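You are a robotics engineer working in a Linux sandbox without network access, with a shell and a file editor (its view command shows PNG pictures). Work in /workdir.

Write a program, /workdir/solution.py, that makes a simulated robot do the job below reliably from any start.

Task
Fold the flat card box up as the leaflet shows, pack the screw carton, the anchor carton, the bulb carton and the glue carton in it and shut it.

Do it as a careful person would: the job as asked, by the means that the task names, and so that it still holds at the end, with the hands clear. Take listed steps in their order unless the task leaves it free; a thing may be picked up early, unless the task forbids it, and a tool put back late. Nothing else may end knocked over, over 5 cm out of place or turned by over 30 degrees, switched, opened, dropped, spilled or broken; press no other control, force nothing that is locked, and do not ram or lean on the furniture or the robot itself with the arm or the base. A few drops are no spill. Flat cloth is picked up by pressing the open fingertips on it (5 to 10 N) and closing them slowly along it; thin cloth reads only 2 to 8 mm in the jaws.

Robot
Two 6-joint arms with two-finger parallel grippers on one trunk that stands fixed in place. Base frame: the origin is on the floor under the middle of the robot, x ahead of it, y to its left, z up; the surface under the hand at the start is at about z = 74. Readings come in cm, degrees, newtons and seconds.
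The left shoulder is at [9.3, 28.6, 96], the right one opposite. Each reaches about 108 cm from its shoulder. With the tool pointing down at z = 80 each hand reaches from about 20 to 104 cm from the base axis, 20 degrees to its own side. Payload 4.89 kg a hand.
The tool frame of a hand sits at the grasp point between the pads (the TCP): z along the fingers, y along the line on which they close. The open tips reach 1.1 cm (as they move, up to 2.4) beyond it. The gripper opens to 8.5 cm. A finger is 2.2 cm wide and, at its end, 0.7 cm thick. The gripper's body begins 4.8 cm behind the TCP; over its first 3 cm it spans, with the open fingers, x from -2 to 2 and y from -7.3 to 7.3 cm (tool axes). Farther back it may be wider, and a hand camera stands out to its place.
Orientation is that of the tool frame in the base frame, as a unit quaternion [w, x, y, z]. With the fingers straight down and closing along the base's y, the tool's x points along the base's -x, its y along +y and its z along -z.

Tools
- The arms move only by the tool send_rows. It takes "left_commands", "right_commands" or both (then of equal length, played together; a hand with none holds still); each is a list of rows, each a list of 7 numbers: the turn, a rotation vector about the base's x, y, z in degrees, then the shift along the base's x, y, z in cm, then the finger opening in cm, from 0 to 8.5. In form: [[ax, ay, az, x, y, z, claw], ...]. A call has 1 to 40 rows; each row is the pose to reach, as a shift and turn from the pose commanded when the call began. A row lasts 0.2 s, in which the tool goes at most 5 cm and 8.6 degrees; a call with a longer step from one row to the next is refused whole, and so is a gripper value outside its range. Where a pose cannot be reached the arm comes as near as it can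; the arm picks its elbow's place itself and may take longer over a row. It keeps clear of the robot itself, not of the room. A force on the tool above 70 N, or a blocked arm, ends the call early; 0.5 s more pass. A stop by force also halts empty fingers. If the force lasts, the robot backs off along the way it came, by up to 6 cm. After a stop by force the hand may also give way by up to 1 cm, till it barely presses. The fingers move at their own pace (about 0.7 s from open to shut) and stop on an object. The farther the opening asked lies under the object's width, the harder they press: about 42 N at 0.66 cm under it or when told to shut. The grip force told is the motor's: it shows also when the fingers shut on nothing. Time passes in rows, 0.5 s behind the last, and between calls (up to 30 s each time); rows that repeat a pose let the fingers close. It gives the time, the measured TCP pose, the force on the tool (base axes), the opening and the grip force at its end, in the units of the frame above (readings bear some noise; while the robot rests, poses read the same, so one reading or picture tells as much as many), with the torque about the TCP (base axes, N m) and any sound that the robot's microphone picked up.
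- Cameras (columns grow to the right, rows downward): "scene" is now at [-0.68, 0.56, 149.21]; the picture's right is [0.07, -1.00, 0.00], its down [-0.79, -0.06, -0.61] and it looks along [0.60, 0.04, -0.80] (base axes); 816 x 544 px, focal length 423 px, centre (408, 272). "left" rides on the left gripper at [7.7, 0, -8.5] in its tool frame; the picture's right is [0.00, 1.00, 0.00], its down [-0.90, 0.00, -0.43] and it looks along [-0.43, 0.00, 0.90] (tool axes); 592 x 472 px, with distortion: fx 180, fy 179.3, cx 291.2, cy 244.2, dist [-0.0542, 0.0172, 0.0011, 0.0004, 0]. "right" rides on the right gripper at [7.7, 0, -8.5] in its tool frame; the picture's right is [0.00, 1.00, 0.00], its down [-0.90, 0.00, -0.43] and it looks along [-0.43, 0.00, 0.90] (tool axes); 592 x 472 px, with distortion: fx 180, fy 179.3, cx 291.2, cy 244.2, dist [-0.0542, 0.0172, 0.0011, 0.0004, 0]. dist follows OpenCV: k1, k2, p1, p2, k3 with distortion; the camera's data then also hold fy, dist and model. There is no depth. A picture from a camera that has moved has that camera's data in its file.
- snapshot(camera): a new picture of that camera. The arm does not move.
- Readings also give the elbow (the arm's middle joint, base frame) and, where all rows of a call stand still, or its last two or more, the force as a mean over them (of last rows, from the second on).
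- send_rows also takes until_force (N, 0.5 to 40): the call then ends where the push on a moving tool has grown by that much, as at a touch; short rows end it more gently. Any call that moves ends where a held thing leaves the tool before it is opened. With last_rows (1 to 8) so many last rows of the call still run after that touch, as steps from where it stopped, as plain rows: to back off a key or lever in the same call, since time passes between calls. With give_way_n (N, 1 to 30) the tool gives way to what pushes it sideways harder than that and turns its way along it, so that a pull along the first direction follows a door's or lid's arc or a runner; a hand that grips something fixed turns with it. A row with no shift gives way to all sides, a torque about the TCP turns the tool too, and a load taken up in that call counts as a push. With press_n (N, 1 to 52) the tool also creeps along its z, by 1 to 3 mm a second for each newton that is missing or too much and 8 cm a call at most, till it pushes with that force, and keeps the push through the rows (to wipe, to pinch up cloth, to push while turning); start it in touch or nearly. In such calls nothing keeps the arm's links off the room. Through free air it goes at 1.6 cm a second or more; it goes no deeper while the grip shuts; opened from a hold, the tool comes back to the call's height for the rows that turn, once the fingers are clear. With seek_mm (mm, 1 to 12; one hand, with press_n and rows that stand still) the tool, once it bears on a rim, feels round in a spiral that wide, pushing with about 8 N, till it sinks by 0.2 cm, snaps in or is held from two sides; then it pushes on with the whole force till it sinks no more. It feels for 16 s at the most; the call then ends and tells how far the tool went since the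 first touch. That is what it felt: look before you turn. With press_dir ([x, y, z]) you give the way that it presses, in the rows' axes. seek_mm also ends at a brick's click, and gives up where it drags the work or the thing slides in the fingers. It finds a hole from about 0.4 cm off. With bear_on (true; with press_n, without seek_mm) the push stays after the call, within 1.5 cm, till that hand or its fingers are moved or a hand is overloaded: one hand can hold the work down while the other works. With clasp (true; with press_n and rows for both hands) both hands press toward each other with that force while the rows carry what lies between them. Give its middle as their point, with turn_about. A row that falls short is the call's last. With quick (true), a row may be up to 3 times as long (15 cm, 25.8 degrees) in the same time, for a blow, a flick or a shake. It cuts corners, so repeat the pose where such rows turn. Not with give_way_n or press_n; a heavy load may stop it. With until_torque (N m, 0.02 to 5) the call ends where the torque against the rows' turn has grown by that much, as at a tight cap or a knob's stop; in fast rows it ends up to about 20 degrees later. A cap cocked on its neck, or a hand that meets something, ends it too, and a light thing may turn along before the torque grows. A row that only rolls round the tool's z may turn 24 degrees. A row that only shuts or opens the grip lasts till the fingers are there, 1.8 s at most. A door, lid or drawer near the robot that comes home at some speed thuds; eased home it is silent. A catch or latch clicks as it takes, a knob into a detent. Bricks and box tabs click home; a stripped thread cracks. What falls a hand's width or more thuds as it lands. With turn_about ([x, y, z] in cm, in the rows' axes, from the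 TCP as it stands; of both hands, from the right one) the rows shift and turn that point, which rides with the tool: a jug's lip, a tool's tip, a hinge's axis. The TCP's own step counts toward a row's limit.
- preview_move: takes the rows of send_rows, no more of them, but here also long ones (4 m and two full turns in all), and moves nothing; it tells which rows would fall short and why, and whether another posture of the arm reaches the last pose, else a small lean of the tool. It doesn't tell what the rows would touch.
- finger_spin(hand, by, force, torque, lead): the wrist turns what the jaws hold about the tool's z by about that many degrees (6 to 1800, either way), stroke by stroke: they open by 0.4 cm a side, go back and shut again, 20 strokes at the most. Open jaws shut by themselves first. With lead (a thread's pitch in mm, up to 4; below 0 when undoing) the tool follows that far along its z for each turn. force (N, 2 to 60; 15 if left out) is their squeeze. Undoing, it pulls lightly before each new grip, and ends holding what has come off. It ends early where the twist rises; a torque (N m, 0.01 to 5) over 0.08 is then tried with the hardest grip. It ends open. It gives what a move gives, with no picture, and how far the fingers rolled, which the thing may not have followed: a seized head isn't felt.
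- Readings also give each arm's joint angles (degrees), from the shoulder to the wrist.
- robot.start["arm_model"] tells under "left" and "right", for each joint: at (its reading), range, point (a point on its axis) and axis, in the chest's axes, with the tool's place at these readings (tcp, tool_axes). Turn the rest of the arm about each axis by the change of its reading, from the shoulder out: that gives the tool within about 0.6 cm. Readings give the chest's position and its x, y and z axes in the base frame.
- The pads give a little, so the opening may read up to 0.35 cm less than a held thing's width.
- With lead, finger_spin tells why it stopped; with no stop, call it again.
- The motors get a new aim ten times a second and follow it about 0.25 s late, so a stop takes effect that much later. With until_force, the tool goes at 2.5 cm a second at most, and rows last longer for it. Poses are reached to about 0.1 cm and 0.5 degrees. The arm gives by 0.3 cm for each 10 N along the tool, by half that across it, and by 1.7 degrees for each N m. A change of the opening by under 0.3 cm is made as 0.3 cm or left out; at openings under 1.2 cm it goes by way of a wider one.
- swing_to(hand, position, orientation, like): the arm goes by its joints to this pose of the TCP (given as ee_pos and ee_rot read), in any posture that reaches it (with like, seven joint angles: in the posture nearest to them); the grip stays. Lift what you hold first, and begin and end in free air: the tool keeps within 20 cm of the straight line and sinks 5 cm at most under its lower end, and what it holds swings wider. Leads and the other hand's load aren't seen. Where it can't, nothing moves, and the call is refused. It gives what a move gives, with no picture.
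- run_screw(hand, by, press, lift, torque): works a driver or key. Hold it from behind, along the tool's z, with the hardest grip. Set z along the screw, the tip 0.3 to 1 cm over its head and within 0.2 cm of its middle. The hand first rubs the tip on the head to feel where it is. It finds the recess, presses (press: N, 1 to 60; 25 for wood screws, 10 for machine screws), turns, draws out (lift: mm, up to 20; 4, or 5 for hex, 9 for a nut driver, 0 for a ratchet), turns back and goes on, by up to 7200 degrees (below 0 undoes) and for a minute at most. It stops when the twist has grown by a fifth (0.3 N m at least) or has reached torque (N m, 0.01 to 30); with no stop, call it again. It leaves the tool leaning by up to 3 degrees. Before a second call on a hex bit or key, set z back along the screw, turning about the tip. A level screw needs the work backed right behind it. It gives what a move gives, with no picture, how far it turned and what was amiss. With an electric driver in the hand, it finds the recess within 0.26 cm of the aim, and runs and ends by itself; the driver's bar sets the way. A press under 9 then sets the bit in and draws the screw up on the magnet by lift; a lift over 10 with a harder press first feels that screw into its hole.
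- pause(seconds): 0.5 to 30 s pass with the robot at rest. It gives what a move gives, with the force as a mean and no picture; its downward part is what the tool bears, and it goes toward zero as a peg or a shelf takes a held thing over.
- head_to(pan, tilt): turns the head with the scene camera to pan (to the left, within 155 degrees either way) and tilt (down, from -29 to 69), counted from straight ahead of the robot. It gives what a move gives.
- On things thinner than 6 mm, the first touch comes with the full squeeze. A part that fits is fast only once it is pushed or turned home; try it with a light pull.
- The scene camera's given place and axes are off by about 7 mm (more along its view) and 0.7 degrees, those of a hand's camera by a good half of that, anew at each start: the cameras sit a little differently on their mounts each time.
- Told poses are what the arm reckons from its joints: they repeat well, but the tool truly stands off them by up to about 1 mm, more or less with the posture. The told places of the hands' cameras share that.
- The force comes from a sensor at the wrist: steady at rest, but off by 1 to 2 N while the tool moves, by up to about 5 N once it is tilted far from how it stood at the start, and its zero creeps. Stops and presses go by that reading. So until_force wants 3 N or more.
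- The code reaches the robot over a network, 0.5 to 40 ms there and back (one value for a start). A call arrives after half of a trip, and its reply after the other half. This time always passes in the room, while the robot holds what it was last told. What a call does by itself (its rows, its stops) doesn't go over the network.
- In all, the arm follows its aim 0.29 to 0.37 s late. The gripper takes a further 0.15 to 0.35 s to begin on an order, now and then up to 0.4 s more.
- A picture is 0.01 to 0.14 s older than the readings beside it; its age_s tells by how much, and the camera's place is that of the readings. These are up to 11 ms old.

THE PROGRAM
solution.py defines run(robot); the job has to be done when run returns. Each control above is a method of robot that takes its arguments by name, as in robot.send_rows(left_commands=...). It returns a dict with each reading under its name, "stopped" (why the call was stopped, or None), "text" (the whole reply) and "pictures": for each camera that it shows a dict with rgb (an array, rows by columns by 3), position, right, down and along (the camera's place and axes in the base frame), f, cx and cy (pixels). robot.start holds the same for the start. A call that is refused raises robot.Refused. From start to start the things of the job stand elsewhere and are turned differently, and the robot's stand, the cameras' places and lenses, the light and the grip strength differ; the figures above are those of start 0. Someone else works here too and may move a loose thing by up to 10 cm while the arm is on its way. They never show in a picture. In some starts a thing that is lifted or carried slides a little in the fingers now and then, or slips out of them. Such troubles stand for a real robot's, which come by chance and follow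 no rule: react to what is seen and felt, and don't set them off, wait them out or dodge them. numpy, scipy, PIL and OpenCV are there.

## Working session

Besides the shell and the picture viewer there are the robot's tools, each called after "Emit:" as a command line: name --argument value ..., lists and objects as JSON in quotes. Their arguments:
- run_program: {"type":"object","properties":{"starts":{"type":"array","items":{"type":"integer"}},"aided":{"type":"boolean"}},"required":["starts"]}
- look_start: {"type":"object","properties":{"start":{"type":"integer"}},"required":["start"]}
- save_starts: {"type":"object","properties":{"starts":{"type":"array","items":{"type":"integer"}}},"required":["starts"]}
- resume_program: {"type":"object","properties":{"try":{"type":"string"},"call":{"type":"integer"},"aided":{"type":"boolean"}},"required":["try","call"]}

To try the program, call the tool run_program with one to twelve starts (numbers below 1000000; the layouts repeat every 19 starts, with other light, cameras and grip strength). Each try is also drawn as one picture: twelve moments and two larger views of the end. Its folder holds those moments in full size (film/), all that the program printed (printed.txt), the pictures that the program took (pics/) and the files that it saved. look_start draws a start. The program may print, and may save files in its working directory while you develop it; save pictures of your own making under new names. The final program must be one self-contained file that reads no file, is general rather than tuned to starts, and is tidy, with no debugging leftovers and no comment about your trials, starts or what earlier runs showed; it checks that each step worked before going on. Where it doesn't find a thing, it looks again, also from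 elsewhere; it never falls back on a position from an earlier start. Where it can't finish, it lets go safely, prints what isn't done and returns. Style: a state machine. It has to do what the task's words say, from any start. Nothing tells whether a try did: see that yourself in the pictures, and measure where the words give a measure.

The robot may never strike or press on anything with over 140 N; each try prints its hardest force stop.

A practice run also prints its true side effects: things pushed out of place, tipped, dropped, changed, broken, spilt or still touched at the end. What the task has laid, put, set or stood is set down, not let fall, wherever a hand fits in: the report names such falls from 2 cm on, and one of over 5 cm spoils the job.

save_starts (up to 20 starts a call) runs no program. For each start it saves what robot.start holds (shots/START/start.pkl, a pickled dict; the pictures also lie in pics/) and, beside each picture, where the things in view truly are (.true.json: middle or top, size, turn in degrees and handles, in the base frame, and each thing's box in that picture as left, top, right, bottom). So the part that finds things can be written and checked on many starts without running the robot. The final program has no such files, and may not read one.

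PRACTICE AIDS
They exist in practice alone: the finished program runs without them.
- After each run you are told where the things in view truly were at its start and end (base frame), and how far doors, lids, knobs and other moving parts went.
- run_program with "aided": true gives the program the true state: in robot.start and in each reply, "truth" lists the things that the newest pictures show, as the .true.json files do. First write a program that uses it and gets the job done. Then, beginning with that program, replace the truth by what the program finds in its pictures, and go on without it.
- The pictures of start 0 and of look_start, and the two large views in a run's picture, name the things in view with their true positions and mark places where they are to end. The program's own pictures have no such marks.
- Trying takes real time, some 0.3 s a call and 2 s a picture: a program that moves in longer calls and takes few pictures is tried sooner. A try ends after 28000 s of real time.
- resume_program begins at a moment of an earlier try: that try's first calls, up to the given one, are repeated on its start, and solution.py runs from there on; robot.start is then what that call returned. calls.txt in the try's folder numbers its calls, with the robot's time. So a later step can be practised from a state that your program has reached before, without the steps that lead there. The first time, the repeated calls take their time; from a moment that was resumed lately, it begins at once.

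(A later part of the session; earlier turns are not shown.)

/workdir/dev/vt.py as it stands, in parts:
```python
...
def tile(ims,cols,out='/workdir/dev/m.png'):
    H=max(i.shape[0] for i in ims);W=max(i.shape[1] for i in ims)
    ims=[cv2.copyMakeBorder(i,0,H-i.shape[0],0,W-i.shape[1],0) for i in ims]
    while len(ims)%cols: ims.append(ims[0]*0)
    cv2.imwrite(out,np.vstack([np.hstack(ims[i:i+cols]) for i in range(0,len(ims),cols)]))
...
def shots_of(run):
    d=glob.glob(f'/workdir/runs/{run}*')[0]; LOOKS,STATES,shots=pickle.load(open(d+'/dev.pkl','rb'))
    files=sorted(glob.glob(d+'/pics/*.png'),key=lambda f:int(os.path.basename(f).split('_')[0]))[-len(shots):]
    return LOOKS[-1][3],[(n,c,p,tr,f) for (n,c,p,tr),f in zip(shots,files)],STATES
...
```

Emit:
run_program --starts '[191,192,194,198,199,200,201,203,204,205,207,208]'

```text
start 191: the program ran to its end; ended at 855 s after 400 calls; force stops 0; side effects: none; picture: runs/049_start191/film.png
truly, at the start (base frame, cm): flat card box middle [46.0, -16.5, 74.1], turned 161.0 degrees; screw carton middle [48.9, 15.0, 75.9], turned 98.0 degrees; flat card box inside top [46.0, -16.6, 74.3], turned 161.0 degrees; anchor carton middle [55.9, 16.4, 75.9], turned 101.0 degrees; bulb carton middle [63.0, 17.7, 76.2], turned 104.0 degrees; glue carton middle [70.1, 19.0, 75.8], turned 98.0 degrees; box leaflet middle [76.2, -21.5, 87.3], turned -79.0 degrees; flat card box left side middle [57.1, -20.3, 74.1], turned to 0.0 degrees (shut 90.0, open 0.0); flat card box left back ear middle [53.0, -31.8, 74.1], turned to 0.0 degrees (shut 90.0, open 0.0); flat card box left front ear middle [61.1, -8.8, 74.1], turned to -0.0 degrees (shut 90.0, open 0.0); flat card box back wall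 middle [42.0, -28.0, 74.1], turned to -0.0 degrees (shut 90.0, open 0.0); flat card box front wall middle [50.1, -4.9, 74.1], turned to -0.0 degrees (shut 90.0, open 0.0); flat card box wall top middle [51.0, -2.2, 74.1], turned to -0.0 degrees (shut 90.0, open 0.0); goods board middle [59.5, 17.0, 74.4], turned 101.0 degrees; flat card box inner wall middle [52.0, 0.5, 74.1], turned to 0.0 degrees (shut 90.0, open 0.0); flat card box right side middle [35.0, -12.6, 74.1], turned to 0.0 degrees (shut 90.0, open 0.0)
truly, at the end (base frame, cm): flat card box back wall middle [48.3, -24.3, 76.7], turned to 87.5 degrees (shut 90.0, open 0.0); flat card box right lid wing middle [37.7, -17.3, 77.2], turned to 94.5 degrees (shut 90.0, open 0.0); flat card box lid middle [46.1, -15.5, 79.2], turned to 92.5 degrees (shut 90.0, open 0.0); flat card box right side middle [37.0, -17.1, 76.7], turned to 90.0 degrees (shut 90.0, open 0.0); goods board middle [59.5, 17.0, 74.4], turned 101.0 degrees
truly, parts that move: flat card box left side turns from 90 (shut) to 0 (open) degrees: 0 at the start, 0 to 157.8 on the way, 90 at the end; flat card box left back ear turns from 90 (shut) to 0 (open) degrees: 0 at the start, -68.5 to 155.1 on the way, 89.5 at the end; flat card box left front ear turns from 90 (shut) to 0 (open) degrees: -0 at the start, -68.5 to 154.7 on the way, 89.6 at the end; flat card box back wall turns from 90 (shut) to 0 (open) degrees: -0 at the start, -0 to 90.5 on the way, 87.5 at the end; flat card box front wall turns from 90 (shut) to 0 (open) degrees: -0 at the start, -0 to 90.5 on the way, 89.4 at the end; flat card box wall top turns from 90 (shut) to 0 (open) degrees: -0 at the start, -0 to 97.5 on the way, 92.1 at the end; flat card box inner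 wall turns from 90 (shut) to 0 (open) degrees: 0 at the start, 0 to 109.8 on the way, 87.1 at the end; flat card box right side turns from 90 (shut) to 0 (open) degrees: 0 at the start, 0 to 158.8 on the way, 90 at the end

start 192: the program ran to its end; ended at 876 s after 390 calls; force stops 0; side effects: none; picture: runs/049_start192/film.png
truly, at the start (base frame, cm): flat card box middle [48.2, -12.6, 74.1], turned 162.0 degrees; screw carton middle [62.6, 19.5, 75.9], turned -107.0 degrees; flat card box inside top [48.1, -12.8, 74.3], turned 162.0 degrees; anchor carton middle [55.7, 21.2, 75.9], turned -104.0 degrees; bulb carton middle [48.7, 23.0, 76.2], turned -101.0 degrees; glue carton middle [41.7, 24.7, 75.8], turned -107.0 degrees; flat card box left side middle [59.3, -16.1, 74.1], turned to 0.0 degrees (shut 90.0, open 0.0); flat card box left back ear middle [55.7, -27.7, 74.1], turned to 0.0 degrees (shut 90.0, open 0.0); box leaflet middle [76.7, -13.3, 87.3], turned -99.0 degrees; flat card box back wall middle [44.5, -24.3, 74.1], turned to -0.0 degrees (shut 90.0, open 0.0); flat card box left front ear middle [63.0, -4.4, 74.1], turned to -0.0 degrees (shut 90.0, open 0.0); goods board middle [52.2, 22.1, 74.4], turned -104.0 degrees; flat card box front wall middle [51.8, -0.9, 74.1], turned to -0.0 degrees (shut 90.0, open 0.0); flat card box left lid wing middle [51.1, -39.0, 74.1], turned to 0.0 degrees (shut 90.0, open 0.0); flat card box lid middle [41.0, -35.4, 74.1], turned to 0.0 degrees (shut 90.0, open 0.0); flat card box right side middle [37.0, -9.1, 74.1], turned to 0.0 degrees (shut 90.0, open 0.0)
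truly, at the end (base frame, cm): goods board middle [52.2, 22.1, 74.4], turned -104.0 degrees; flat card box back wall middle [50.0, -14.4, 76.7], turned to 87.5 degrees (shut 90.0, open 0.0)
truly, parts that move: flat card box left side turns from 90 (shut) to 0 (open) degrees: 0 at the start, 0 to 157.7 on the way, 90.1 at the end; flat card box left back ear turns from 90 (shut) to 0 (open) degrees: 0 at the start, -68.1 to 155 on the way, 89.5 at the end; flat card box back wall turns from 90 (shut) to 0 (open) degrees: -0 at the start, -0 to 90.5 on the way, 87.5 at the end; flat card box left front ear turns from 90 (shut) to 0 (open) degrees: -0 at the start, -68.1 to 154.2 on the way, 89.6 at the end; flat card box front wall turns from 90 (shut) to 0 (open) degrees: -0 at the start, -0 to 90.7 on the way, 89.4 at the end; flat card box left lid wing turns from 90 (shut) to 0 (open) degrees: 0 at the start, 0 to 162.4 on the way, 95.1 at the end; flat card box lid turns from 90 (shut) to 0 (open) degrees: 0 at the start, -1.8 to 92.4 on the way, 92.4 at the end; flat card box right side turns from 90 (shut) to 0 (open) degrees: 0 at the start, 0 to 158.8 on the way, 90.1 at the end

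start 194: the program ran to its end; ended at 858 s after 387 calls; force stops 0; side effects: none; picture: runs/049_start194/film.png
truly, at the start (base frame, cm): flat card box middle [48.3, -17.5, 74.1], turned 171.0 degrees; screw carton middle [52.7, 30.5, 75.9], turned 42.0 degrees; flat card box inside top [48.3, -17.7, 74.3], turned 171.0 degrees; anchor carton middle [57.8, 25.4, 75.9], turned 45.0 degrees; bulb carton middle [63.0, 20.4, 76.2], turned 48.0 degrees; glue carton middle [68.1, 15.3, 75.8], turned 42.0 degrees; box leaflet middle [78.0, -16.4, 87.3], turned -81.0 degrees; flat card box left side middle [59.9, -19.3, 74.1], turned to 0.0 degrees (shut 90.0, open 0.0); flat card box left back ear middle [58.0, -31.3, 74.1], turned to 0.0 degrees (shut 90.0, open 0.0); flat card box left front ear middle [61.8, -7.2, 74.1], turned to -0.0 degrees (shut 90.0, open 0.0); flat card box back wall middle [46.4, -29.6, 74.1], turned to -0.0 degrees (shut 90.0, open 0.0); flat card box front wall middle [50.2, -5.4, 74.1], turned to -0.0 degrees (shut 90.0, open 0.0); goods board middle [60.4, 22.9, 74.4], turned 45.0 degrees; flat card box left lid wing middle [55.2, -43.1, 74.1], turned to 0.0 degrees (shut 90.0, open 0.0); flat card box wall top middle [50.6, -2.6, 74.1], turned to -0.0 degrees (shut 90.0, open 0.0); flat card box inner wall middle [51.1, 0.2, 74.1], turned to -0.0 degrees (shut 90.0, open 0.0)
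truly, at the end (base frame, cm): goods board middle [60.4, 22.9, 74.4], turned 45.0 degrees; flat card box back wall middle [49.6, -15.2, 76.7], turned to 87.5 degrees (shut 90.0, open 0.0)
truly, parts that move: flat card box left side turns from 90 (shut) to 0 (open) degrees: 0 at the start, 0 to 157.8 on the way, 90.3 at the end; flat card box left back ear turns from 90 (shut) to 0 (open) degrees: 0 at the start, -68.2 to 153.2 on the way, 89.5 at the end; flat card box left front ear turns from 90 (shut) to 0 (open) degrees: -0 at the start, -68.2 to 154.4 on the way, 89.6 at the end; flat card box back wall turns from 90 (shut) to 0 (open) degrees: -0 at the start, -0 to 90.5 on the way, 87.5 at the end; flat card box front wall turns from 90 (shut) to 0 (open) degrees: -0 at the start, -0 to 90.7 on the way, 89.5 at the end; flat card box left lid wing turns from 90 (shut) to 0 (open) degrees: 0 at the start, 0 to 163.6 on the way, 95.9 at the end; flat card box wall top turns from 90 (shut) to 0 (open) degrees: -0 at the start, -0 to 97.9 on the way, 93.4 at the end; flat card box inner wall turns from 90 (shut) to 0 (open) degrees: -0 at the start, -0 to 109.3 on the way, 85.8 at the end

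start 198: the program ran to its end; ended at 738 s after 307 calls; force stops 0; side effects: none; picture: runs/049_start198/film.png
truly, at the start (base frame, cm): flat card box middle [48.0, -17.6, 74.1], turned 154.0 degrees; screw carton middle [69.7, 31.1, 75.9], turned -36.0 degrees; flat card box inside top [47.9, -17.8, 74.3], turned 154.0 degrees; anchor carton middle [65.8, 25.0, 75.9], turned -33.0 degrees; bulb carton middle [61.9, 19.0, 76.2], turned -30.0 degrees; glue carton middle [58.0, 12.9, 75.8], turned -36.0 degrees; box leaflet middle [83.1, -19.2, 87.3], turned -100.0 degrees; flat card box left front ear middle [63.9, -11.9, 74.1], turned to -0.0 degrees (shut 90.0, open 0.0); flat card box left side middle [58.5, -22.9, 74.1], turned to -0.0 degrees (shut 90.0, open 0.0); goods board middle [63.8, 22.0, 74.4], turned -33.0 degrees; flat card box front wall middle [53.5, -6.7, 74.1], turned to -0.0 degrees (shut 90.0, open 0.0); flat card box wall top middle [54.7, -4.1, 74.1], turned to -0.0 degrees (shut 90.0, open 0.0); flat card box inner wall middle [56.0, -1.6, 74.1], turned to -0.0 degrees (shut 90.0, open 0.0); flat card box left back ear middle [53.0, -33.8, 74.1], turned to 0.0 degrees (shut 90.0, open 0.0); flat card box back wall middle [42.6, -28.6, 74.1], turned to -0.0 degrees (shut 90.0, open 0.0); flat card box right front ear middle [43.0, -1.5, 74.1], turned to -0.0 degrees (shut 90.0, open 0.0)
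truly, at the end (base frame, cm): flat card box middle [47.8, -15.3, 74.2], turned 147.0 degrees; screw carton middle [69.7, 31.1, 75.9], turned -36.0 degrees; flat card box inside top [47.7, -15.4, 74.3], turned 147.0 degrees; anchor carton middle [65.8, 25.0, 75.9], turned -33.0 degrees; bulb carton middle [61.9, 19.0, 76.2], turned -30.0 degrees; glue carton middle [58.0, 12.9, 75.8], turned -36.0 degrees; flat card box left lid wing middle [43.5, -41.5, 74.2], turned to 0.3 degrees (shut 90.0, open 0.0); flat card box lid middle [34.7, -35.4, 74.1], turned to 0.0 degrees (shut 90.0, open 0.0); flat card box lid flap middle [28.6, -44.8, 74.2], turned to 1.2 degrees (shut 90.0, open 0.0); flat card box left back ear middle [47.8, -26.6, 76.6], turned to 87.8 degrees (shut 90.0, open 0.0); flat card box back wall middle [41.1, -25.5, 74.2], turned to -0.0 degrees (shut 90.0, open 0.0); flat card box right lid wing middle [25.5, -29.8, 74.2], turned to 0.0 degrees (shut 90.0, open 0.0); flat card box right back ear middle [37.4, -19.8, 76.6], turned to 87.7 degrees (shut 90.0, open 0.0); flat card box left side middle [55.4, -20.3, 76.7], turned to 91.5 degrees (shut 90.0, open 0.0); goods board middle [63.8, 22.0, 74.4], turned -33.0 degrees
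truly, parts that move: flat card box left front ear turns from 90 (shut) to 0 (open) degrees: -0 at the start, -68.5 to 153.6 on the way, 88.5 at the end; flat card box left side turns from 90 (shut) to 0 (open) degrees: -0 at the start, -0 to 157.9 on the way, 91.5 at the end; flat card box front wall turns from 90 (shut) to 0 (open) degrees: -0 at the start, -0 to 90.6 on the way, 52.2 at the end; flat card box wall top turns from 90 (shut) to 0 (open) degrees: -0 at the start, -0 to 58.5 on the way, 32.4 at the end; flat card box inner wall turns from 90 (shut) to 0 (open) degrees: -0 at the start, -0 to 138.7 on the way, 79.9 at the end; flat card box left back ear turns from 90 (shut) to 0 (open) degrees: 0 at the start, -68.5 to 154.1 on the way, 87.8 at the end; flat card box back wall turns from 90 (shut) to 0 (open) degrees: -0 at the start, -0.1 to 2.3 on the way, -0 at the end; flat card box right front ear turns from 90 (shut) to 0 (open) degrees: -0 at the start, -70.5 to 154.1 on the way, 88.9 at the end

start 199: the program ran to its end; ended at 870 s after 387 calls; force stops 0; side effects: none; picture: runs/049_start199/film.png
truly, at the start (base frame, cm): flat card box middle [46.1, -10.7, 74.1], turned -158.0 degrees; screw carton middle [51.8, 18.1, 75.9], turned -94.0 degrees; flat card box inside top [46.2, -10.8, 74.3], turned -158.0 degrees; anchor carton middle [44.6, 18.3, 75.9], turned -91.0 degrees; bulb carton middle [37.4, 18.4, 76.2], turned -88.0 degrees; glue carton middle [30.2, 18.6, 75.8], turned -94.0 degrees; flat card box left side middle [57.0, -6.4, 74.1], turned to 0.0 degrees (shut 90.0, open 0.0); flat card box left back ear middle [61.5, -17.7, 74.1], turned to 0.0 degrees (shut 90.0, open 0.0); box leaflet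 middle [76.4, -3.8, 87.3], turned -85.0 degrees; flat card box back wall middle [50.6, -22.1, 74.1], turned to -0.0 degrees (shut 90.0, open 0.0); flat card box left front ear middle [52.5, 5.0, 74.1], turned to -0.0 degrees (shut 90.0, open 0.0); flat card box front wall middle [41.6, 0.7, 74.1], turned to -0.0 degrees (shut 90.0, open 0.0); flat card box wall top middle [40.5, 3.4, 74.1], turned to -0.0 degrees (shut 90.0, open 0.0); flat card box right side middle [35.2, -15.0, 74.1], turned to 0.0 degrees (shut 90.0, open 0.0); flat card box left lid wing middle [65.0, -29.3, 74.1], turned to 0.0 degrees (shut 90.0, open 0.0); flat card box right back ear middle [39.7, -26.3, 74.1], turned to 0.0 degrees (shut 90.0, open 0.0)
truly, at the end (base frame, cm): flat card box back wall middle [50.4, -21.5, 76.7], turned to 87.5 degrees (shut 90.0, open 0.0); goods board middle [41.0, 18.3, 74.4], turned -91.0 degrees; flat card box right lid wing middle [40.2, -14.0, 77.2], turned to 93.9 degrees (shut 90.0, open 0.0); flat card box right side middle [39.5, -13.7, 76.7], turned to 89.9 degrees (shut 90.0, open 0.0); flat card box lid middle [48.6, -12.6, 79.2], turned to 92.5 degrees (shut 90.0, open 0.0)
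truly, parts that move: flat card box left side turns from 90 (shut) to 0 (open) degrees: 0 at the start, 0 to 157.8 on the way, 90.3 at the end; flat card box left back ear turns from 90 (shut) to 0 (open) degrees: 0 at the start, -68.3 to 156 on the way, 89.5 at the end; flat card box back wall turns from 90 (shut) to 0 (open) degrees: -0 at the start, -0 to 90.5 on the way, 87.5 at the end; flat card box left front ear turns from 90 (shut) to 0 (open) degrees: -0 at the start, -68.4 to 157.8 on the way, 89.6 at the end; flat card box front wall turns from 90 (shut) to 0 (open) degrees: -0 at the start, -0 to 90.6 on the way, 89.5 at the end; flat card box wall top turns from 90 (shut) to 0 (open) degrees: -0 at the start, -0 to 96.8 on the way, 93.1 at the end; flat card box right side turns from 90 (shut) to 0 (open) degrees: 0 at the start, 0 to 157.8 on the way, 89.9 at the end; flat card box left lid wing turns from 90 (shut) to 0 (open) degrees: 0 at the start, 0 to 162.7 on the way, 95.4 at the end

start 200: the program ran to its end; ended at 862 s after 390 calls; force stops 0; side effects: none; picture: runs/049_start200/film.png
truly, at the start (base frame, cm): flat card box middle [46.2, -18.7, 74.1], turned 175.0 degrees; screw carton middle [63.6, 20.1, 75.9], turned -100.0 degrees; flat card box inside top [46.2, -18.9, 74.3], turned 175.0 degrees; anchor carton middle [56.5, 21.0, 75.9], turned -97.0 degrees; bulb carton middle [49.3, 22.0, 76.2], turned -94.0 degrees; glue carton middle [42.2, 22.9, 75.8], turned -100.0 degrees; box leaflet middle [77.6, -10.6, 87.3], turned -99.0 degrees; flat card box left side middle [57.8, -19.7, 74.1], turned to 0.0 degrees (shut 90.0, open 0.0); flat card box left back ear middle [56.7, -31.9, 74.1], turned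 to 0.0 degrees (shut 90.0, open 0.0); flat card box left front ear middle [58.9, -7.5, 74.1], turned to -0.0 degrees (shut 90.0, open 0.0); flat card box left lid wing middle [54.7, -43.8, 74.1], turned to 0.0 degrees (shut 90.0, open 0.0); goods board middle [52.9, 21.5, 74.4], turned -97.0 degrees; flat card box back wall middle [45.1, -30.9, 74.1], turned to -0.0 degrees (shut 90.0, open 0.0); flat card box front wall middle [47.3, -6.5, 74.1], turned to -0.0 degrees (shut 90.0, open 0.0); flat card box lid middle [44.0, -42.5, 74.1], turned to 0.0 degrees (shut 90.0, open 0.0); flat card box wall top middle [47.5, -3.6, 74.1], turned to -0.0 degrees (shut 90.0, open 0.0)
truly, at the end (base frame, cm): goods board middle [52.9, 21.5, 74.4], turned -97.0 degrees; flat card box back wall middle [48.6, -16.4, 76.7], turned to 87.6 degrees (shut 90.0, open 0.0)
truly, parts that move: flat card box left side turns from 90 (shut) to 0 (open) degrees: 0 at the start, 0 to 158 on the way, 89.9 at the end; flat card box left back ear turns from 90 (shut) to 0 (open) degrees: 0 at the start, -69 to 156.4 on the way, 89.5 at the end; flat card box left front ear turns from 90 (shut) to 0 (open) degrees: -0 at the start, -69 to 154 on the way, 89.6 at the end; flat card box left lid wing turns from 90 (shut) to 0 (open) degrees: 0 at the start, 0 to 162.1 on the way, 95 at the end; flat card box back wall turns from 90 (shut) to 0 (open) degrees: -0 at the start, -0 to 90.5 on the way, 87.6 at the end; flat card box front wall turns from 90 (shut) to 0 (open) degrees: -0 at the start, -0 to 90.5 on the way, 89.5 at the end; flat card box lid turns from 90 (shut) to 0 (open) degrees: 0 at the start, -1.8 to 92.8 on the way, 92.8 at the end; flat card box wall top turns from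 90 (shut) to 0 (open) degrees: -0 at the start, -0 to 97 on the way, 85.2 at the end

start 201: the program ran to its end; ended at 845 s after 382 calls; force stops 0; side effects: none; picture: runs/049_start201/film.png
truly, at the start (base frame, cm): flat card box middle [46.1, -14.9, 74.1], turned -177.0 degrees; screw carton middle [42.4, 24.0, 75.9], turned 66.0 degrees; flat card box inside top [46.1, -15.0, 74.3], turned -177.0 degrees; anchor carton middle [49.2, 21.5, 75.9], turned 69.0 degrees; bulb carton middle [55.9, 19.0, 76.2], turned 72.0 degrees; glue carton middle [62.6, 16.4, 75.8], turned 66.0 degrees; flat card box left side middle [57.8, -14.2, 74.1], turned to 0.0 degrees (shut 90.0, open 0.0); flat card box left front ear middle [57.1, -2.0, 74.1], turned to -0.0 degrees (shut 90.0, open 0.0); box leaflet middle [76.9, -20.4, 87.3], turned -77.0 degrees; flat card box front wall middle [45.4, -2.7, 74.1], turned to -0.0 degrees (shut 90.0, open 0.0); flat card box left back ear middle [58.4, -26.4, 74.1], turned to 0.0 degrees (shut 90.0, open 0.0); flat card box wall top middle [45.3, 0.2, 74.1], turned to -0.0 degrees (shut 90.0, open 0.0); flat card box back wall middle [46.8, -27.1, 74.1], turned to -0.0 degrees (shut 90.0, open 0.0); flat card box inner wall middle [45.1, 3.1, 74.1], turned to -0.0 degrees (shut 90.0, open 0.0); flat card box right side middle [34.4, -15.5, 74.1], turned to 0.0 degrees (shut 90.0, open 0.0); goods board middle [52.5, 20.2, 74.4], turned 69.0 degrees
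truly, at the end (base frame, cm): flat card box back wall middle [49.0, -22.4, 76.7], turned to 87.5 degrees (shut 90.0, open 0.0); goods board middle [52.5, 20.2, 74.4], turned 69.0 degrees; flat card box right lid wing middle [38.7, -15.0, 77.2], turned to 94.3 degrees (shut 90.0, open 0.0); flat card box lid middle [47.1, -13.5, 79.2], turned to 92.5 degrees (shut 90.0, open 0.0); flat card box right side middle [38.0, -14.8, 76.7], turned to 90.1 degrees (shut 90.0, open 0.0)
truly, parts that move: flat card box left side turns from 90 (shut) to 0 (open) degrees: 0 at the start, 0 to 157.9 on the way, 90.1 at the end; flat card box left front ear turns from 90 (shut) to 0 (open) degrees: -0 at the start, -68.6 to 153.8 on the way, 89.6 at the end; flat card box front wall turns from 90 (shut) to 0 (open) degrees: -0 at the start, -0 to 90.5 on the way, 89.4 at the end; flat card box left back ear turns from 90 (shut) to 0 (open) degrees: 0 at the start, -68.6 to 156.3 on the way, 89.5 at the end; flat card box wall top turns from 90 (shut) to 0 (open) degrees: -0 at the start, -0 to 98 on the way, 91 at the end; flat card box back wall turns from 90 (shut) to 0 (open) degrees: -0 at the start, -0 to 90.5 on the way, 87.5 at the end; flat card box inner wall turns from 90 (shut) to 0 (open) degrees: -0 at the start, -0 to 109.5 on the way, 88.2 at the end; flat card box right side turns from 90 (shut) to 0 (open) degrees: 0 at the start, 0 to 157.8 on the way, 90.1 at the end

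start 203: the program ran to its end; ended at 797 s after 363 calls; force stops 0; side effects: none; picture: runs/049_start203/film.png
truly, at the start (base frame, cm): flat card box middle [44.4, -18.8, 74.1], turned -156.0 degrees; screw carton middle [41.4, 30.9, 75.9], turned 43.0 degrees; flat card box inside top [44.4, -19.0, 74.3], turned -156.0 degrees; anchor carton middle [46.6, 25.9, 75.9], turned 46.0 degrees; bulb carton middle [51.8, 20.9, 76.2], turned 49.0 degrees; glue carton middle [57.0, 15.9, 75.8], turned 43.0 degrees; box leaflet middle [78.5, -6.4, 87.3], turned -100.0 degrees; flat card box left side middle [55.1, -14.1, 74.1], turned to 0.0 degrees (shut 90.0, open 0.0); flat card box left back ear middle [60.0, -25.3, 74.1], turned to 0.0 degrees (shut 90.0, open 0.0); goods board middle [49.2, 23.4, 74.4], turned 46.0 degrees; flat card box left front ear middle [50.2, -2.9, 74.1], turned to -0.0 degrees (shut 90.0, open 0.0); flat card box left lid wing middle [63.9, -36.8, 74.1], turned to 0.0 degrees (shut 90.0, open 0.0); flat card box back wall middle [49.3, -30.0, 74.1], turned to -0.0 degrees (shut 90.0, open 0.0); flat card box front wall middle [39.5, -7.6, 74.1], turned to -0.0 degrees (shut 90.0, open 0.0); flat card box lid middle [53.9, -40.7, 74.1], turned to 0.0 degrees (shut 90.0, open 0.0); flat card box wall top middle [38.3, -5.0, 74.1], turned to -0.0 degrees (shut 90.0, open 0.0)
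truly, at the end (base frame, cm): goods board middle [49.2, 23.4, 74.4], turned 46.0 degrees; flat card box back wall middle [47.4, -20.4, 76.7], turned to 87.5 degrees (shut 90.0, open 0.0); flat card box lid middle [46.0, -11.4, 79.2], turned to 92.6 degrees (shut 90.0, open 0.0); flat card box right lid wing middle [37.5, -12.5, 77.2], turned to 93.8 degrees (shut 90.0, open 0.0); flat card box right side middle [36.8, -12.2, 76.7], turned to 90.0 degrees (shut 90.0, open 0.0)
truly, parts that move: flat card box left side turns from 90 (shut) to 0 (open) degrees: 0 at the start, 0 to 158.3 on the way, 90 at the end; flat card box left back ear turns from 90 (shut) to 0 (open) degrees: 0 at the start, -70 to 156.1 on the way, 89.5 at the end; flat card box left front ear turns from 90 (shut) to 0 (open) degrees: -0 at the start, -70 to 155.1 on the way, 89.6 at the end; flat card box left lid wing turns from 90 (shut) to 0 (open) degrees: 0 at the start, 0 to 162.7 on the way, 95.2 at the end; flat card box back wall turns from 90 (shut) to 0 (open) degrees: -0 at the start, -0 to 90.5 on the way, 87.5 at the end; flat card box front wall turns from 90 (shut) to 0 (open) degrees: -0 at the start, -0 to 90.5 on the way, 89.5 at the end; flat card box lid turns from 90 (shut) to 0 (open) degrees: 0 at the start, -1.7 to 92.6 on the way, 92.6 at the end; flat card box wall top turns from 90 (shut) to 0 (open) degrees: -0 at the start, -0 to 96.5 on the way, 94.8 at the end

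start 204: the program ran to its end; ended at 976 s after 482 calls; force stops 0; side effects: none; picture: runs/049_start204/film.png
truly, at the start (base frame, cm): flat card box middle [57.0, -13.6, 74.1], turned -177.0 degrees; screw carton middle [70.0, 38.0, 75.9], turned -28.0 degrees; flat card box inside top [57.0, -13.8, 74.3], turned -177.0 degrees; anchor carton middle [66.9, 31.5, 75.9], turned -25.0 degrees; bulb carton middle [63.9, 24.9, 76.2], turned -22.0 degrees; glue carton middle [60.8, 18.4, 75.8], turned -28.0 degrees; flat card box front wall middle [56.5, -1.4, 74.1], turned to -0.0 degrees (shut 90.0, open 0.0); flat card box right side middle [45.3, -14.2, 74.1], turned to 0.0 degrees (shut 90.0, open 0.0); goods board middle [65.4, 28.2, 74.4], turned -25.0 degrees; flat card box wall top middle [56.3, 1.5, 74.1], turned to -0.0 degrees (shut 90.0, open 0.0); flat card box right front ear middle [44.8, -1.9, 74.1], turned to -0.0 degrees (shut 90.0, open 0.0); flat card box left side middle [68.7, -13.1, 74.1], turned to 0.0 degrees (shut 90.0, open 0.0); flat card box inner wall middle [56.2, 4.3, 74.1], turned to -0.0 degrees (shut 90.0, open 0.0); flat card box back wall middle [57.6, -25.8, 74.1], turned to -0.0 degrees (shut 90.0, open 0.0); flat card box left front ear middle [68.1, -0.9, 74.1], turned to -0.0 degrees (shut 90.0, open 0.0); flat card box right back ear middle [45.9, -26.3, 74.1], turned to 0.0 degrees (shut 90.0, open 0.0)
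truly, at the end (base frame, cm): flat card box back wall middle [53.2, -19.7, 76.7], turned to 87.5 degrees (shut 90.0, open 0.0); goods board middle [65.4, 28.2, 74.4], turned -25.0 degrees; flat card box right lid wing middle [44.1, -10.8, 77.2], turned to 94.3 degrees (shut 90.0, open 0.0)
truly, parts that move: flat card box front wall turns from 90 (shut) to 0 (open) degrees: -0 at the start, -0 to 90.5 on the way, 89.4 at the end; flat card box right side turns from 90 (shut) to 0 (open) degrees: 0 at the start, 0 to 158.2 on the way, 90 at the end; flat card box wall top turns from 90 (shut) to 0 (open) degrees: -0 at the start, -0 to 97.8 on the way, 91.1 at the end; flat card box right front ear turns from 90 (shut) to 0 (open) degrees: -0 at the start, -69.8 to 153.3 on the way, 89.6 at the end; flat card box left side turns from 90 (shut) to 0 (open) degrees: 0 at the start, 0 to 157.9 on the way, 89.9 at the end; flat card box inner wall turns from 90 (shut) to 0 (open) degrees: -0 at the start, -0 to 110.9 on the way, 88.1 at the end; flat card box back wall turns from 90 (shut) to 0 (open) degrees: -0 at the start, -0 to 90.5 on the way, 87.5 at the end; flat card box left front ear turns from 90 (shut) to 0 (open) degrees: -0 at the start, -68.6 to 155.8 on the way, 89.6 at the end

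start 205: the program ran to its end; ended at 850 s after 388 calls; force stops 0; side effects: none; picture: runs/049_start205/film.png
truly, at the start (base frame, cm): flat card box middle [44.1, -16.2, 74.1], turned -171.0 degrees; screw carton middle [50.9, 24.5, 75.9], turned -78.0 degrees; flat card box inside top [44.1, -16.4, 74.3], turned -171.0 degrees; anchor carton middle [44.0, 22.6, 75.9], turned -75.0 degrees; bulb carton middle [37.1, 20.7, 76.2], turned -72.0 degrees; glue carton middle [30.1, 18.8, 75.8], turned -78.0 degrees; box leaflet middle [72.3, -6.2, 87.3], turned -79.0 degrees; flat card box left side middle [55.6, -14.3, 74.1], turned to 0.0 degrees (shut 90.0, open 0.0); flat card box left back ear middle [57.6, -26.3, 74.1], turned to 0.0 degrees (shut 90.0, open 0.0); flat card box back wall middle [46.1, -28.3, 74.1], turned to -0.0 degrees (shut 90.0, open 0.0); goods board middle [40.5, 21.7, 74.4], turned -75.0 degrees; flat card box left front ear middle [53.6, -2.2, 74.1], turned to -0.0 degrees (shut 90.0, open 0.0); flat card box left lid wing middle [58.6, -38.4, 74.1], turned to 0.0 degrees (shut 90.0, open 0.0); flat card box front wall middle [42.1, -4.2, 74.1], turned to -0.0 degrees (shut 90.0, open 0.0); flat card box lid middle [48.0, -39.8, 74.1], turned to 0.0 degrees (shut 90.0, open 0.0); flat card box wall top middle [41.6, -1.3, 74.1], turned to -0.0 degrees (shut 90.0, open 0.0)
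truly, at the end (base frame, cm): goods board middle [40.5, 21.7, 74.4], turned -75.0 degrees; flat card box back wall middle [47.8, -20.6, 76.7], turned to 87.5 degrees (shut 90.0, open 0.0); flat card box right lid wing middle [37.2, -13.6, 77.2], turned to 95.3 degrees (shut 90.0, open 0.0); flat card box lid middle [45.5, -11.8, 79.2], turned to 92.5 degrees (shut 90.0, open 0.0); flat card box right side middle [36.5, -13.4, 76.7], turned to 89.9 degrees (shut 90.0, open 0.0)
truly, parts that move: flat card box left side turns from 90 (shut) to 0 (open) degrees: 0 at the start, 0 to 158.2 on the way, 89.9 at the end; flat card box left back ear turns from 90 (shut) to 0 (open) degrees: 0 at the start, -69.6 to 154.9 on the way, 89.5 at the end; flat card box back wall turns from 90 (shut) to 0 (open) degrees: -0 at the start, -0 to 90.5 on the way, 87.5 at the end; flat card box left front ear turns from 90 (shut) to 0 (open) degrees: -0 at the start, -69.6 to 154.2 on the way, 89.6 at the end; flat card box left lid wing turns from 90 (shut) to 0 (open) degrees: 0 at the start, 0 to 164.8 on the way, 96.5 at the end; flat card box front wall turns from 90 (shut) to 0 (open) degrees: -0 at the start, -0 to 90.5 on the way, 89.4 at the end; flat card box lid turns from 90 (shut) to 0 (open) degrees: 0 at the start, -1.9 to 92.5 on the way, 92.5 at the end; flat card box wall top turns from 90 (shut) to 0 (open) degrees: -0 at the start, -0 to 96.6 on the way, 89.9 at the end

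start 207: the program ran to its end; ended at 813 s after 355 calls; force stops 0; side effects: none; picture: runs/049_start207/film.png
truly, at the start (base frame, cm): flat card box middle [53.3, -17.1, 74.1], turned 175.0 degrees; screw carton middle [54.7, 29.4, 75.9], turned 48.0 degrees; flat card box inside top [53.3, -17.3, 74.3], turned 175.0 degrees; anchor carton middle [60.3, 24.9, 75.9], turned 51.0 degrees; bulb carton middle [65.8, 20.4, 76.2], turned 54.0 degrees; glue carton middle [71.4, 15.8, 75.8], turned 48.0 degrees; flat card box left side middle [64.9, -18.2, 74.1], turned to 0.0 degrees (shut 90.0, open 0.0); flat card box left back ear middle [63.8, -30.3, 74.1], turned to 0.0 degrees (shut 90.0, open 0.0); box leaflet middle [89.8, -14.1, 87.3], turned -95.0 degrees; goods board middle [63.1, 22.6, 74.4], turned 51.0 degrees; flat card box left front ear middle [66.1, -6.0, 74.1], turned to -0.0 degrees (shut 90.0, open 0.0); flat card box back wall middle [52.1, -29.3, 74.1], turned to -0.0 degrees (shut 90.0, open 0.0); flat card box left lid wing middle [61.7, -42.3, 74.1], turned to 0.0 degrees (shut 90.0, open 0.0); flat card box front wall middle [54.4, -4.9, 74.1], turned to -0.0 degrees (shut 90.0, open 0.0); flat card box wall top middle [54.7, -2.1, 74.1], turned to -0.0 degrees (shut 90.0, open 0.0); flat card box lid middle [51.0, -40.9, 74.1], turned to 0.0 degrees (shut 90.0, open 0.0)
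truly, at the end (base frame, cm): flat card box back wall middle [52.4, -24.4, 76.7], turned to 87.5 degrees (shut 90.0, open 0.0); flat card box lid middle [52.9, -15.3, 79.2], turned to 92.5 degrees (shut 90.0, open 0.0); flat card box right lid wing middle [44.5, -14.5, 77.2], turned to 95.3 degrees (shut 90.0, open 0.0); flat card box right side middle [43.9, -14.1, 76.7], turned to 90.3 degrees (shut 90.0, open 0.0); goods board middle [63.1, 22.6, 74.4], turned 51.0 degrees
truly, parts that move: flat card box left side turns from 90 (shut) to 0 (open) degrees: 0 at the start, 0 to 158.3 on the way, 90.4 at the end; flat card box left back ear turns from 90 (shut) to 0 (open) degrees: 0 at the start, -70 to 153.9 on the way, 89.5 at the end; flat card box left front ear turns from 90 (shut) to 0 (open) degrees: -0 at the start, -70 to 155.1 on the way, 89.6 at the end; flat card box back wall turns from 90 (shut) to 0 (open) degrees: -0 at the start, -0 to 90.5 on the way, 87.5 at the end; flat card box left lid wing turns from 90 (shut) to 0 (open) degrees: 0 at the start, 0 to 162.6 on the way, 95.3 at the end; flat card box front wall turns from 90 (shut) to 0 (open) degrees: -0 at the start, -0 to 90.7 on the way, 89.5 at the end; flat card box wall top turns from 90 (shut) to 0 (open) degrees: -0 at the start, -0 to 97.9 on the way, 94.7 at the end; flat card box lid turns from 90 (shut) to 0 (open) degrees: 0 at the start, -1.8 to 92.5 on the way, 92.5 at the end

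start 208: the program ran to its end; ended at 914 s after 428 calls; force stops 0; side effects: none; picture: runs/049_start208/film.png
truly, at the start (base frame, cm): flat card box middle [47.6, -13.6, 74.1], turned 152.0 degrees; screw carton middle [51.4, 22.2, 75.9], turned 107.0 degrees; flat card box inside top [47.6, -13.7, 74.3], turned 152.0 degrees; anchor carton middle [58.1, 24.6, 75.9], turned 110.0 degrees; bulb carton middle [64.9, 27.0, 76.2], turned 113.0 degrees; glue carton middle [71.7, 29.5, 75.8], turned 107.0 degrees; box leaflet middle [84.1, -10.2, 87.3], turned -109.0 degrees; flat card box left side middle [58.0, -19.0, 74.1], turned to 0.0 degrees (shut 90.0, open 0.0); flat card box left front ear middle [63.7, -8.2, 74.1], turned to -0.0 degrees (shut 90.0, open 0.0); flat card box left back ear middle [52.3, -29.8, 74.1], turned to 0.0 degrees (shut 90.0, open 0.0); flat card box front wall middle [53.3, -2.8, 74.1], turned to -0.0 degrees (shut 90.0, open 0.0); flat card box wall top middle [54.7, -0.2, 74.1], turned to -0.0 degrees (shut 90.0, open 0.0); flat card box inner wall middle [56.0, 2.3, 74.1], turned to 0.0 degrees (shut 90.0, open 0.0); goods board middle [61.5, 25.8, 74.4], turned 110.0 degrees; flat card box back wall middle [42.0, -24.4, 74.1], turned to -0.0 degrees (shut 90.0, open 0.0); flat card box right side middle [37.3, -8.1, 74.1], turned to 0.0 degrees (shut 90.0, open 0.0)
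truly, at the end (base frame, cm): flat card box back wall middle [52.4, -18.9, 76.7], turned to 87.5 degrees (shut 90.0, open 0.0); goods board middle [61.5, 25.8, 74.4], turned 110.0 degrees
truly, parts that move: flat card box left side turns from 90 (shut) to 0 (open) degrees: 0 at the start, 0 to 157.8 on the way, 89.8 at the end; flat card box left front ear turns from 90 (shut) to 0 (open) degrees: -0 at the start, -68.2 to 152.9 on the way, 89.6 at the end; flat card box left back ear turns from 90 (shut) to 0 (open) degrees: 0 at the start, -68.2 to 156.3 on the way, 89.5 at the end; flat card box front wall turns from 90 (shut) to 0 (open) degrees: -0 at the start, -0 to 90.5 on the way, 89.5 at the end; flat card box wall top turns from 90 (shut) to 0 (open) degrees: -0 at the start, -0 to 97.5 on the way, 94.6 at the end; flat card box inner wall turns from 90 (shut) to 0 (open) degrees: 0 at the start, 0 to 111.2 on the way, 84.6 at the end; flat card box back wall turns from 90 (shut) to 0 (open) degrees: -0 at the start, -0 to 90.5 on the way, 87.5 at the end; flat card box right side turns from 90 (shut) to 0 (open) degrees: 0 at the start, 0 to 158.6 on the way, 89.8 at the end
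```

```bash
cd /workdir/dev; ./S | sed -E "s/<! #[0-9]+ \['heard: click, click'\]>/cc/"
```

```text
11:55
# 049_start191 maxm0.06 |sides#38 L O L O L |front#151 cc R L P |anels#200 L O O slide L O |pack#287 s.08 s.13 s.13 G7.3 D-0.11 s.10 b.08 b.05 b.04 G7.3 D-0.14 b.06 a.06 a.05 a.11 a.05 G6.8 D-0.17 a.06 g.19 g.09 g.09 G7.7 D-0.1 g.06 |shut#365 <OK> <END #400 t=855>
# 049_start192 maxm0.08 |sides#29 L O L O L |front#141 cc R L P |anels#191 L O O slide L O |pack#280 s.29 s.13 s.11 G7.0 D-0.17 s.12 b.03 b.07 b.06 G7.2 D-0.08 b.06 a.41 a.05 a.07 G7.3 D-0.17 a.08 g.05 g.09 g.08 G7.7 D0.04 g.05 |shut#356 <OK> <END #390 t=876>
# 049_start194 maxm0.07 |sides#29 L O L O L |front#140 cc R L P |anels#188 L O O slide L O |pack#275 s.12 s.13 s.13 G7.3 D-0.16 s.10 b.10 b.07 b.06 G6.1 D-0.12 b.08 a.08 a.11 a.11 G7.8 D-0.2 a.06 g.27 g.09 g.10 G5.9 D0.14 g.04 |shut#351 <OK> <END #387 t=858>
# 049_start198 maxm0.06 |sides#47 L O L O L |front#159 R R R R R R R R R R R R R R R R R R R R R R R R R R R R R R <Not done: rolling the front wall over and locking it, raising the back wall, folding the lid's wings and flap, packing the four cartons, shutting the > <END #307 t=738>
# 049_start199 maxm0.06 |sides#29 L O L O L |front#140 cc R L P |anels#189 L O O slide L O |pack#277 s.19 s.13 s.12 G9.6 D-0.17 s.12 b.04 b.06 b.07 G11.1 D-0.07 b.06 a.43 a.06 a.04 G9.6 D-0.08 a.07 g.06 g.09 g.08 G10.7 D-0.11 g.05 |shut#353 <OK> <END #387 t=870>
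# 049_start200 maxm0.1 |sides#29 L O L O L |front#142 cc R L P |anels#190 L O O slide L O |pack#278 s.25 s.16 s.16 G8.2 D-0.19 s.13 b.05 b.08 b.06 G6.8 D-0.09 b.07 a.40 a.07 a.09 G6.8 D-0.21 a.08 g.07 g.10 g.11 G7.8 D-0.07 g.05 |shut#354 <OK> <END #390 t=862>
# 049_start201 maxm0.11 |sides#20 L O L O L |front#135 cc R L P |anels#183 L O O slide L O |pack#272 s.09 s.15 s.14 G6.4 D-0.14 s.13 b.13 b.07 b.07 G6.9 D-0.09 b.06 a.07 a.10 a.10 G7.7 D-0.2 a.06 g.25 g.13 g.12 G7.5 D-0.14 g.07 |shut#348 <OK> <END #382 t=845>
# 049_start203 maxm0.05 |sides#29 L O L O L |front#141 cc R L P |anels#191 L O O L O |pack#253 s.10 s.11 s.13 G9.4 D-0.04 s.10 b.13 b.07 b.06 G8.0 D-0.08 b.05 a.12 a.10 a.11 G8.7 D-0.09 a.09 g.15 g.10 g.09 G10.0 D-0.16 g.04 |shut#329 <OK> <END #363 t=797>
# 049_start204 maxm0.07 |sides#29 L O L O L |front#140 cc R L P |anels#188 L O O L O |pack#250 s.22 s.09 s.09 G7.9 D-0.08 s.12 b.17 b.05 b.20 b.05 <Setback in packing the four cartons: the left hand met something on its way down> |anels#288 |pack#288 b.06 b.06 b.03 <Setback in packing the four cartons: the left hand met something on its way down> |anels#305 |pack#305 b.06 b.06 b.04 <Setback in packing the four cartons: the left hand met something on its way down> |anels#322 |pack#322 b.05 b.06 b.04 <Setback in packing the four cartons: the left hand met something on its way down> |anels#339 |pack#339 b.05 b.05 b.04 <Setback in packing the four cartons: the left hand met something on its way down> |anels#356 |pack#356 b.06 b.06 b.05 |anels#373 |pack#373 b.06 b.06 b.04 |anels#390 |pack#390 b.06 b.05 b.03 G7.2 D-0.12 b.08 a.24 a.09 a2.55 G7.0 D-0.1 a.08 g.14 g.07 g.08 G7.3 D-0.11 g.03 |shut#447 <END #482 t=976>
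# 049_start205 maxm0.07 |sides#29 L O L O L |front#141 cc R L P |anels#190 L O O slide L O |pack#278 s.23 s.13 s.11 G8.0 D-0.18 s.12 b.06 b.06 b.05 G9.6 D-0.12 b.06 a.57 a.07 a.05 G8.6 D-0.11 a.06 g.08 g.09 g.10 G9.8 D-0.11 g.06 |shut#354 <OK> <END #388 t=850>
# 049_start207 maxm0.05 |sides#20 L O L O L |front#133 cc R L P |anels#182 L O O L O |pack#244 s.14 s.17 s.19 G5.9 D-0.24 s.17 b.34 b.10 b.07 G6.5 D-0.14 b.07 a.10 a.11 a.15 G5.1 D-0.17 a.07 g.26 g.15 g.15 G5.8 D-0.1 g.05 |shut#320 <OK> <END #355 t=813>
# 049_start208 maxm0.07 |sides#38 L <Setback in folding the sides up: the panel slipped off the finger> |sides#62 L O L O L |front#173 R R R R R R L P |anels#229 L O O slide L O |pack#316 s.09 s.13 s.10 G13.0 D-0.14 s.13 b.09 b.17 b.10 G13.8 D-0.08 b.07 a.06 a.12 a.17 G12.8 D-0.15 a.07 g.23 g.11 g.09 G12.6 D-0.08 g.04 |shut#392 cc <OK> <END #428 t=914>
```

```bash
cd /workdir/dev; sed -n '/== fold_ears/,$p' ../runs/049_start198/log.txt | tr '\n' ';' | sed 's/  */ /g; s/; rocked//g' | cut -c1-1100; echo; sed -n '/== fold_sides/,/== raise_back/p' ../runs/049_start208/log.txt | tr '\n' ';' | sed 's/  */ /g; s/; rocked//g' | cut -c1-1200; echo; grep -E "bulb|anchor|glue" ../runs/049_start204/log.txt | awk '{printf "%s%s ",$1,$2}'; echo; grep -E "anchor" ../runs/049_start191/log.txt | awk '{printf "%s%s ",$1,$2}'; cat > P <<'E'
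#!/usr/bin/env python
"""P cols scale run:call[,call] ..."""
import sys
from vt import *
ims=[]
for a in sys.argv[3:]:
    r,cs=a.split(':'); B,S,_=shots_of(r)
    for c in cs.split(','):
        s=min(S,key=lambda s:abs(s[0]-int(c))); im=cv2.imread(s[4]); im=im[:472,100:692] if s[1]=='scene' else im
        im=cv2.resize(im,None,fx=float(sys.argv[2]),fy=float(sys.argv[2]),interpolation=cv2.INTER_AREA); cv2.putText(im,f'{r[-3:]} {s[0]} {s[1]}',(4,16),0,.5,(0,255,0)); ims.append(im)
tile(ims,int(sys.argv[1]))
E
chmod +x P; ./P 3 0.75 049_start198:158,184,185 049_start204:281,285,302
```

```text
== fold_ears #96 t=219; look #116 (50.6,-18.0,-1.5) m0.03 FE+=90 FE-=88 ; look #136 (50.6,-18.1,-1.4) m0.03 BE+=92 BE-=93 ;== raise_front #136 t=321; lift 0.05 0.80 16.16 0 (-0.47,6.8,2.4); look #159 (50.6,-17.7,-1.3) m0.04 FW=39 IW=27 ;== roll_front #159 t=382 0.91 0.91 0.91 0.91 0.91 0.91; look #188 (50.6,-17.1,-2.1) m0.04 FW=51  0.91 0.91 0.91 0.91 0.91 0.91; look #217 (50.6,-17.6,-2.6) m0.04  4.32 4.37 4.32 4.32 4.32 4.32; look #246 (47.2,-15.0,-23.5) m0.06  0.91 0.91 0.91 0.91 0.91 0.91; look #274 (47.8,-15.4,-28.6) m0.05  0.91 0.91 0.91 0.91 0.91 0.91; look #303 (47.7,-15.2,-32.8) m0.05 ;Not done: rolling the front wall over and locking it, raising the back wall, folding the lid's wings and flap, packing the four cartons, shutting the lid;END #307 t=738;

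== fold_sides #38 t=76; lift 0.02 0.90 14.87 0.05 (-0.33,0.27,-0.2);Setback in folding the sides up: the panel slipped off the finger;== recover #52 t=113; look #62 (47.6,-12.1,-4.0) m0.02 ;== make_room #62 t=130;== fold_sides #62 t=130; lift 0.04 0.91 15.19 0.22 (-7.0,-0.89,2.1); over (-4.2,-0.59,10.6); look #87 (47.6,-12.1,-3.3) m0.03 S-=93 FE-=-39 BE-=-39 ; lift -0.01 0.86 15.48 0.06 (6.7,-0.82,1.5); over (3.9,-1.2,9.9); look #111 (47.5,-12.1,-3.8) m0.03 S+=92 FE+=-36 BE+=-37 ;== fold_ears #111 t=242; look #131 (47.6,-12.1,-3.6) m0.03 FE+=88 FE-=88 ; look #151 (47.5,-12.1,-3.5) m0.02 BE+=93 BE-=92 ;== raise_front #151 t=338; lift 0.10 0.70 14.87 0 (0.46,5.5,0.9); look #173 (47.4,-11.7,-3.3) m0.04 FW=53 ;== roll_front #173 t=394 0.93 0.93 0.93 0.93 0.93 0.93; look #203 (47.5,-11.7,-2.9) m0.03 FW=91 ;== raise_back #203 t=457;

bulb(63.6,25.1,-23.4) bulb(63.9,25.0,-22.6) bulb(62.3,22.5,160.0) bulb(62.5,22.3,156.4) bulb(62.3,22.3,157.1) bulb(62.4,22.3,156.8) bulb(62.4,22.3,156.6) bulb(62.4,22.3,-23.1) bulb(62.4,22.3,-23.4) bulb(62.5,22.3,-23.1) bulb(62.3,22.3,157.0) bulb(62.5,22.3,-23.3) bulb(62.4,22.3,-23.5) bulb(62.3,22.3,156.9) bulb(62.4,22.3,-23.5) bulb(62.5,22.3,156.3) bulb(62.3,22.3,-23.1) bulb(62.4,22.3,-23.2) bulb(62.5,22.3,-23.5) bulb(62.4,22.3,-23.0) bulb(62.4,22.3,156.5) bulb(62.4,22.3,-23.5) bulb(62.3,22.4,156.8) bulb(62.4,22.3,-23.3) bulb(62.4,22.3,-23.4) bulb(56.2,-15.2,94.0) anchor(65.9,31.5,155.0) anchor(67.0,31.4,-24.8) anchor(69.4,30.6,73.4) anchor(55.1,-7.5,94.7) glue(60.4,17.5,156.8) glue(60.4,17.5,156.0) glue(60.4,17.5,-24.0) glue(49.2,-8.6,94.3) 
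anchor(55.8,16.4,99.1) anchor(55.8,16.3,101.9) anchor(50.3,14.6,104.6) anchor(50.3,14.6,105.7) anchor(47.8,-12.2,105.3) 
```

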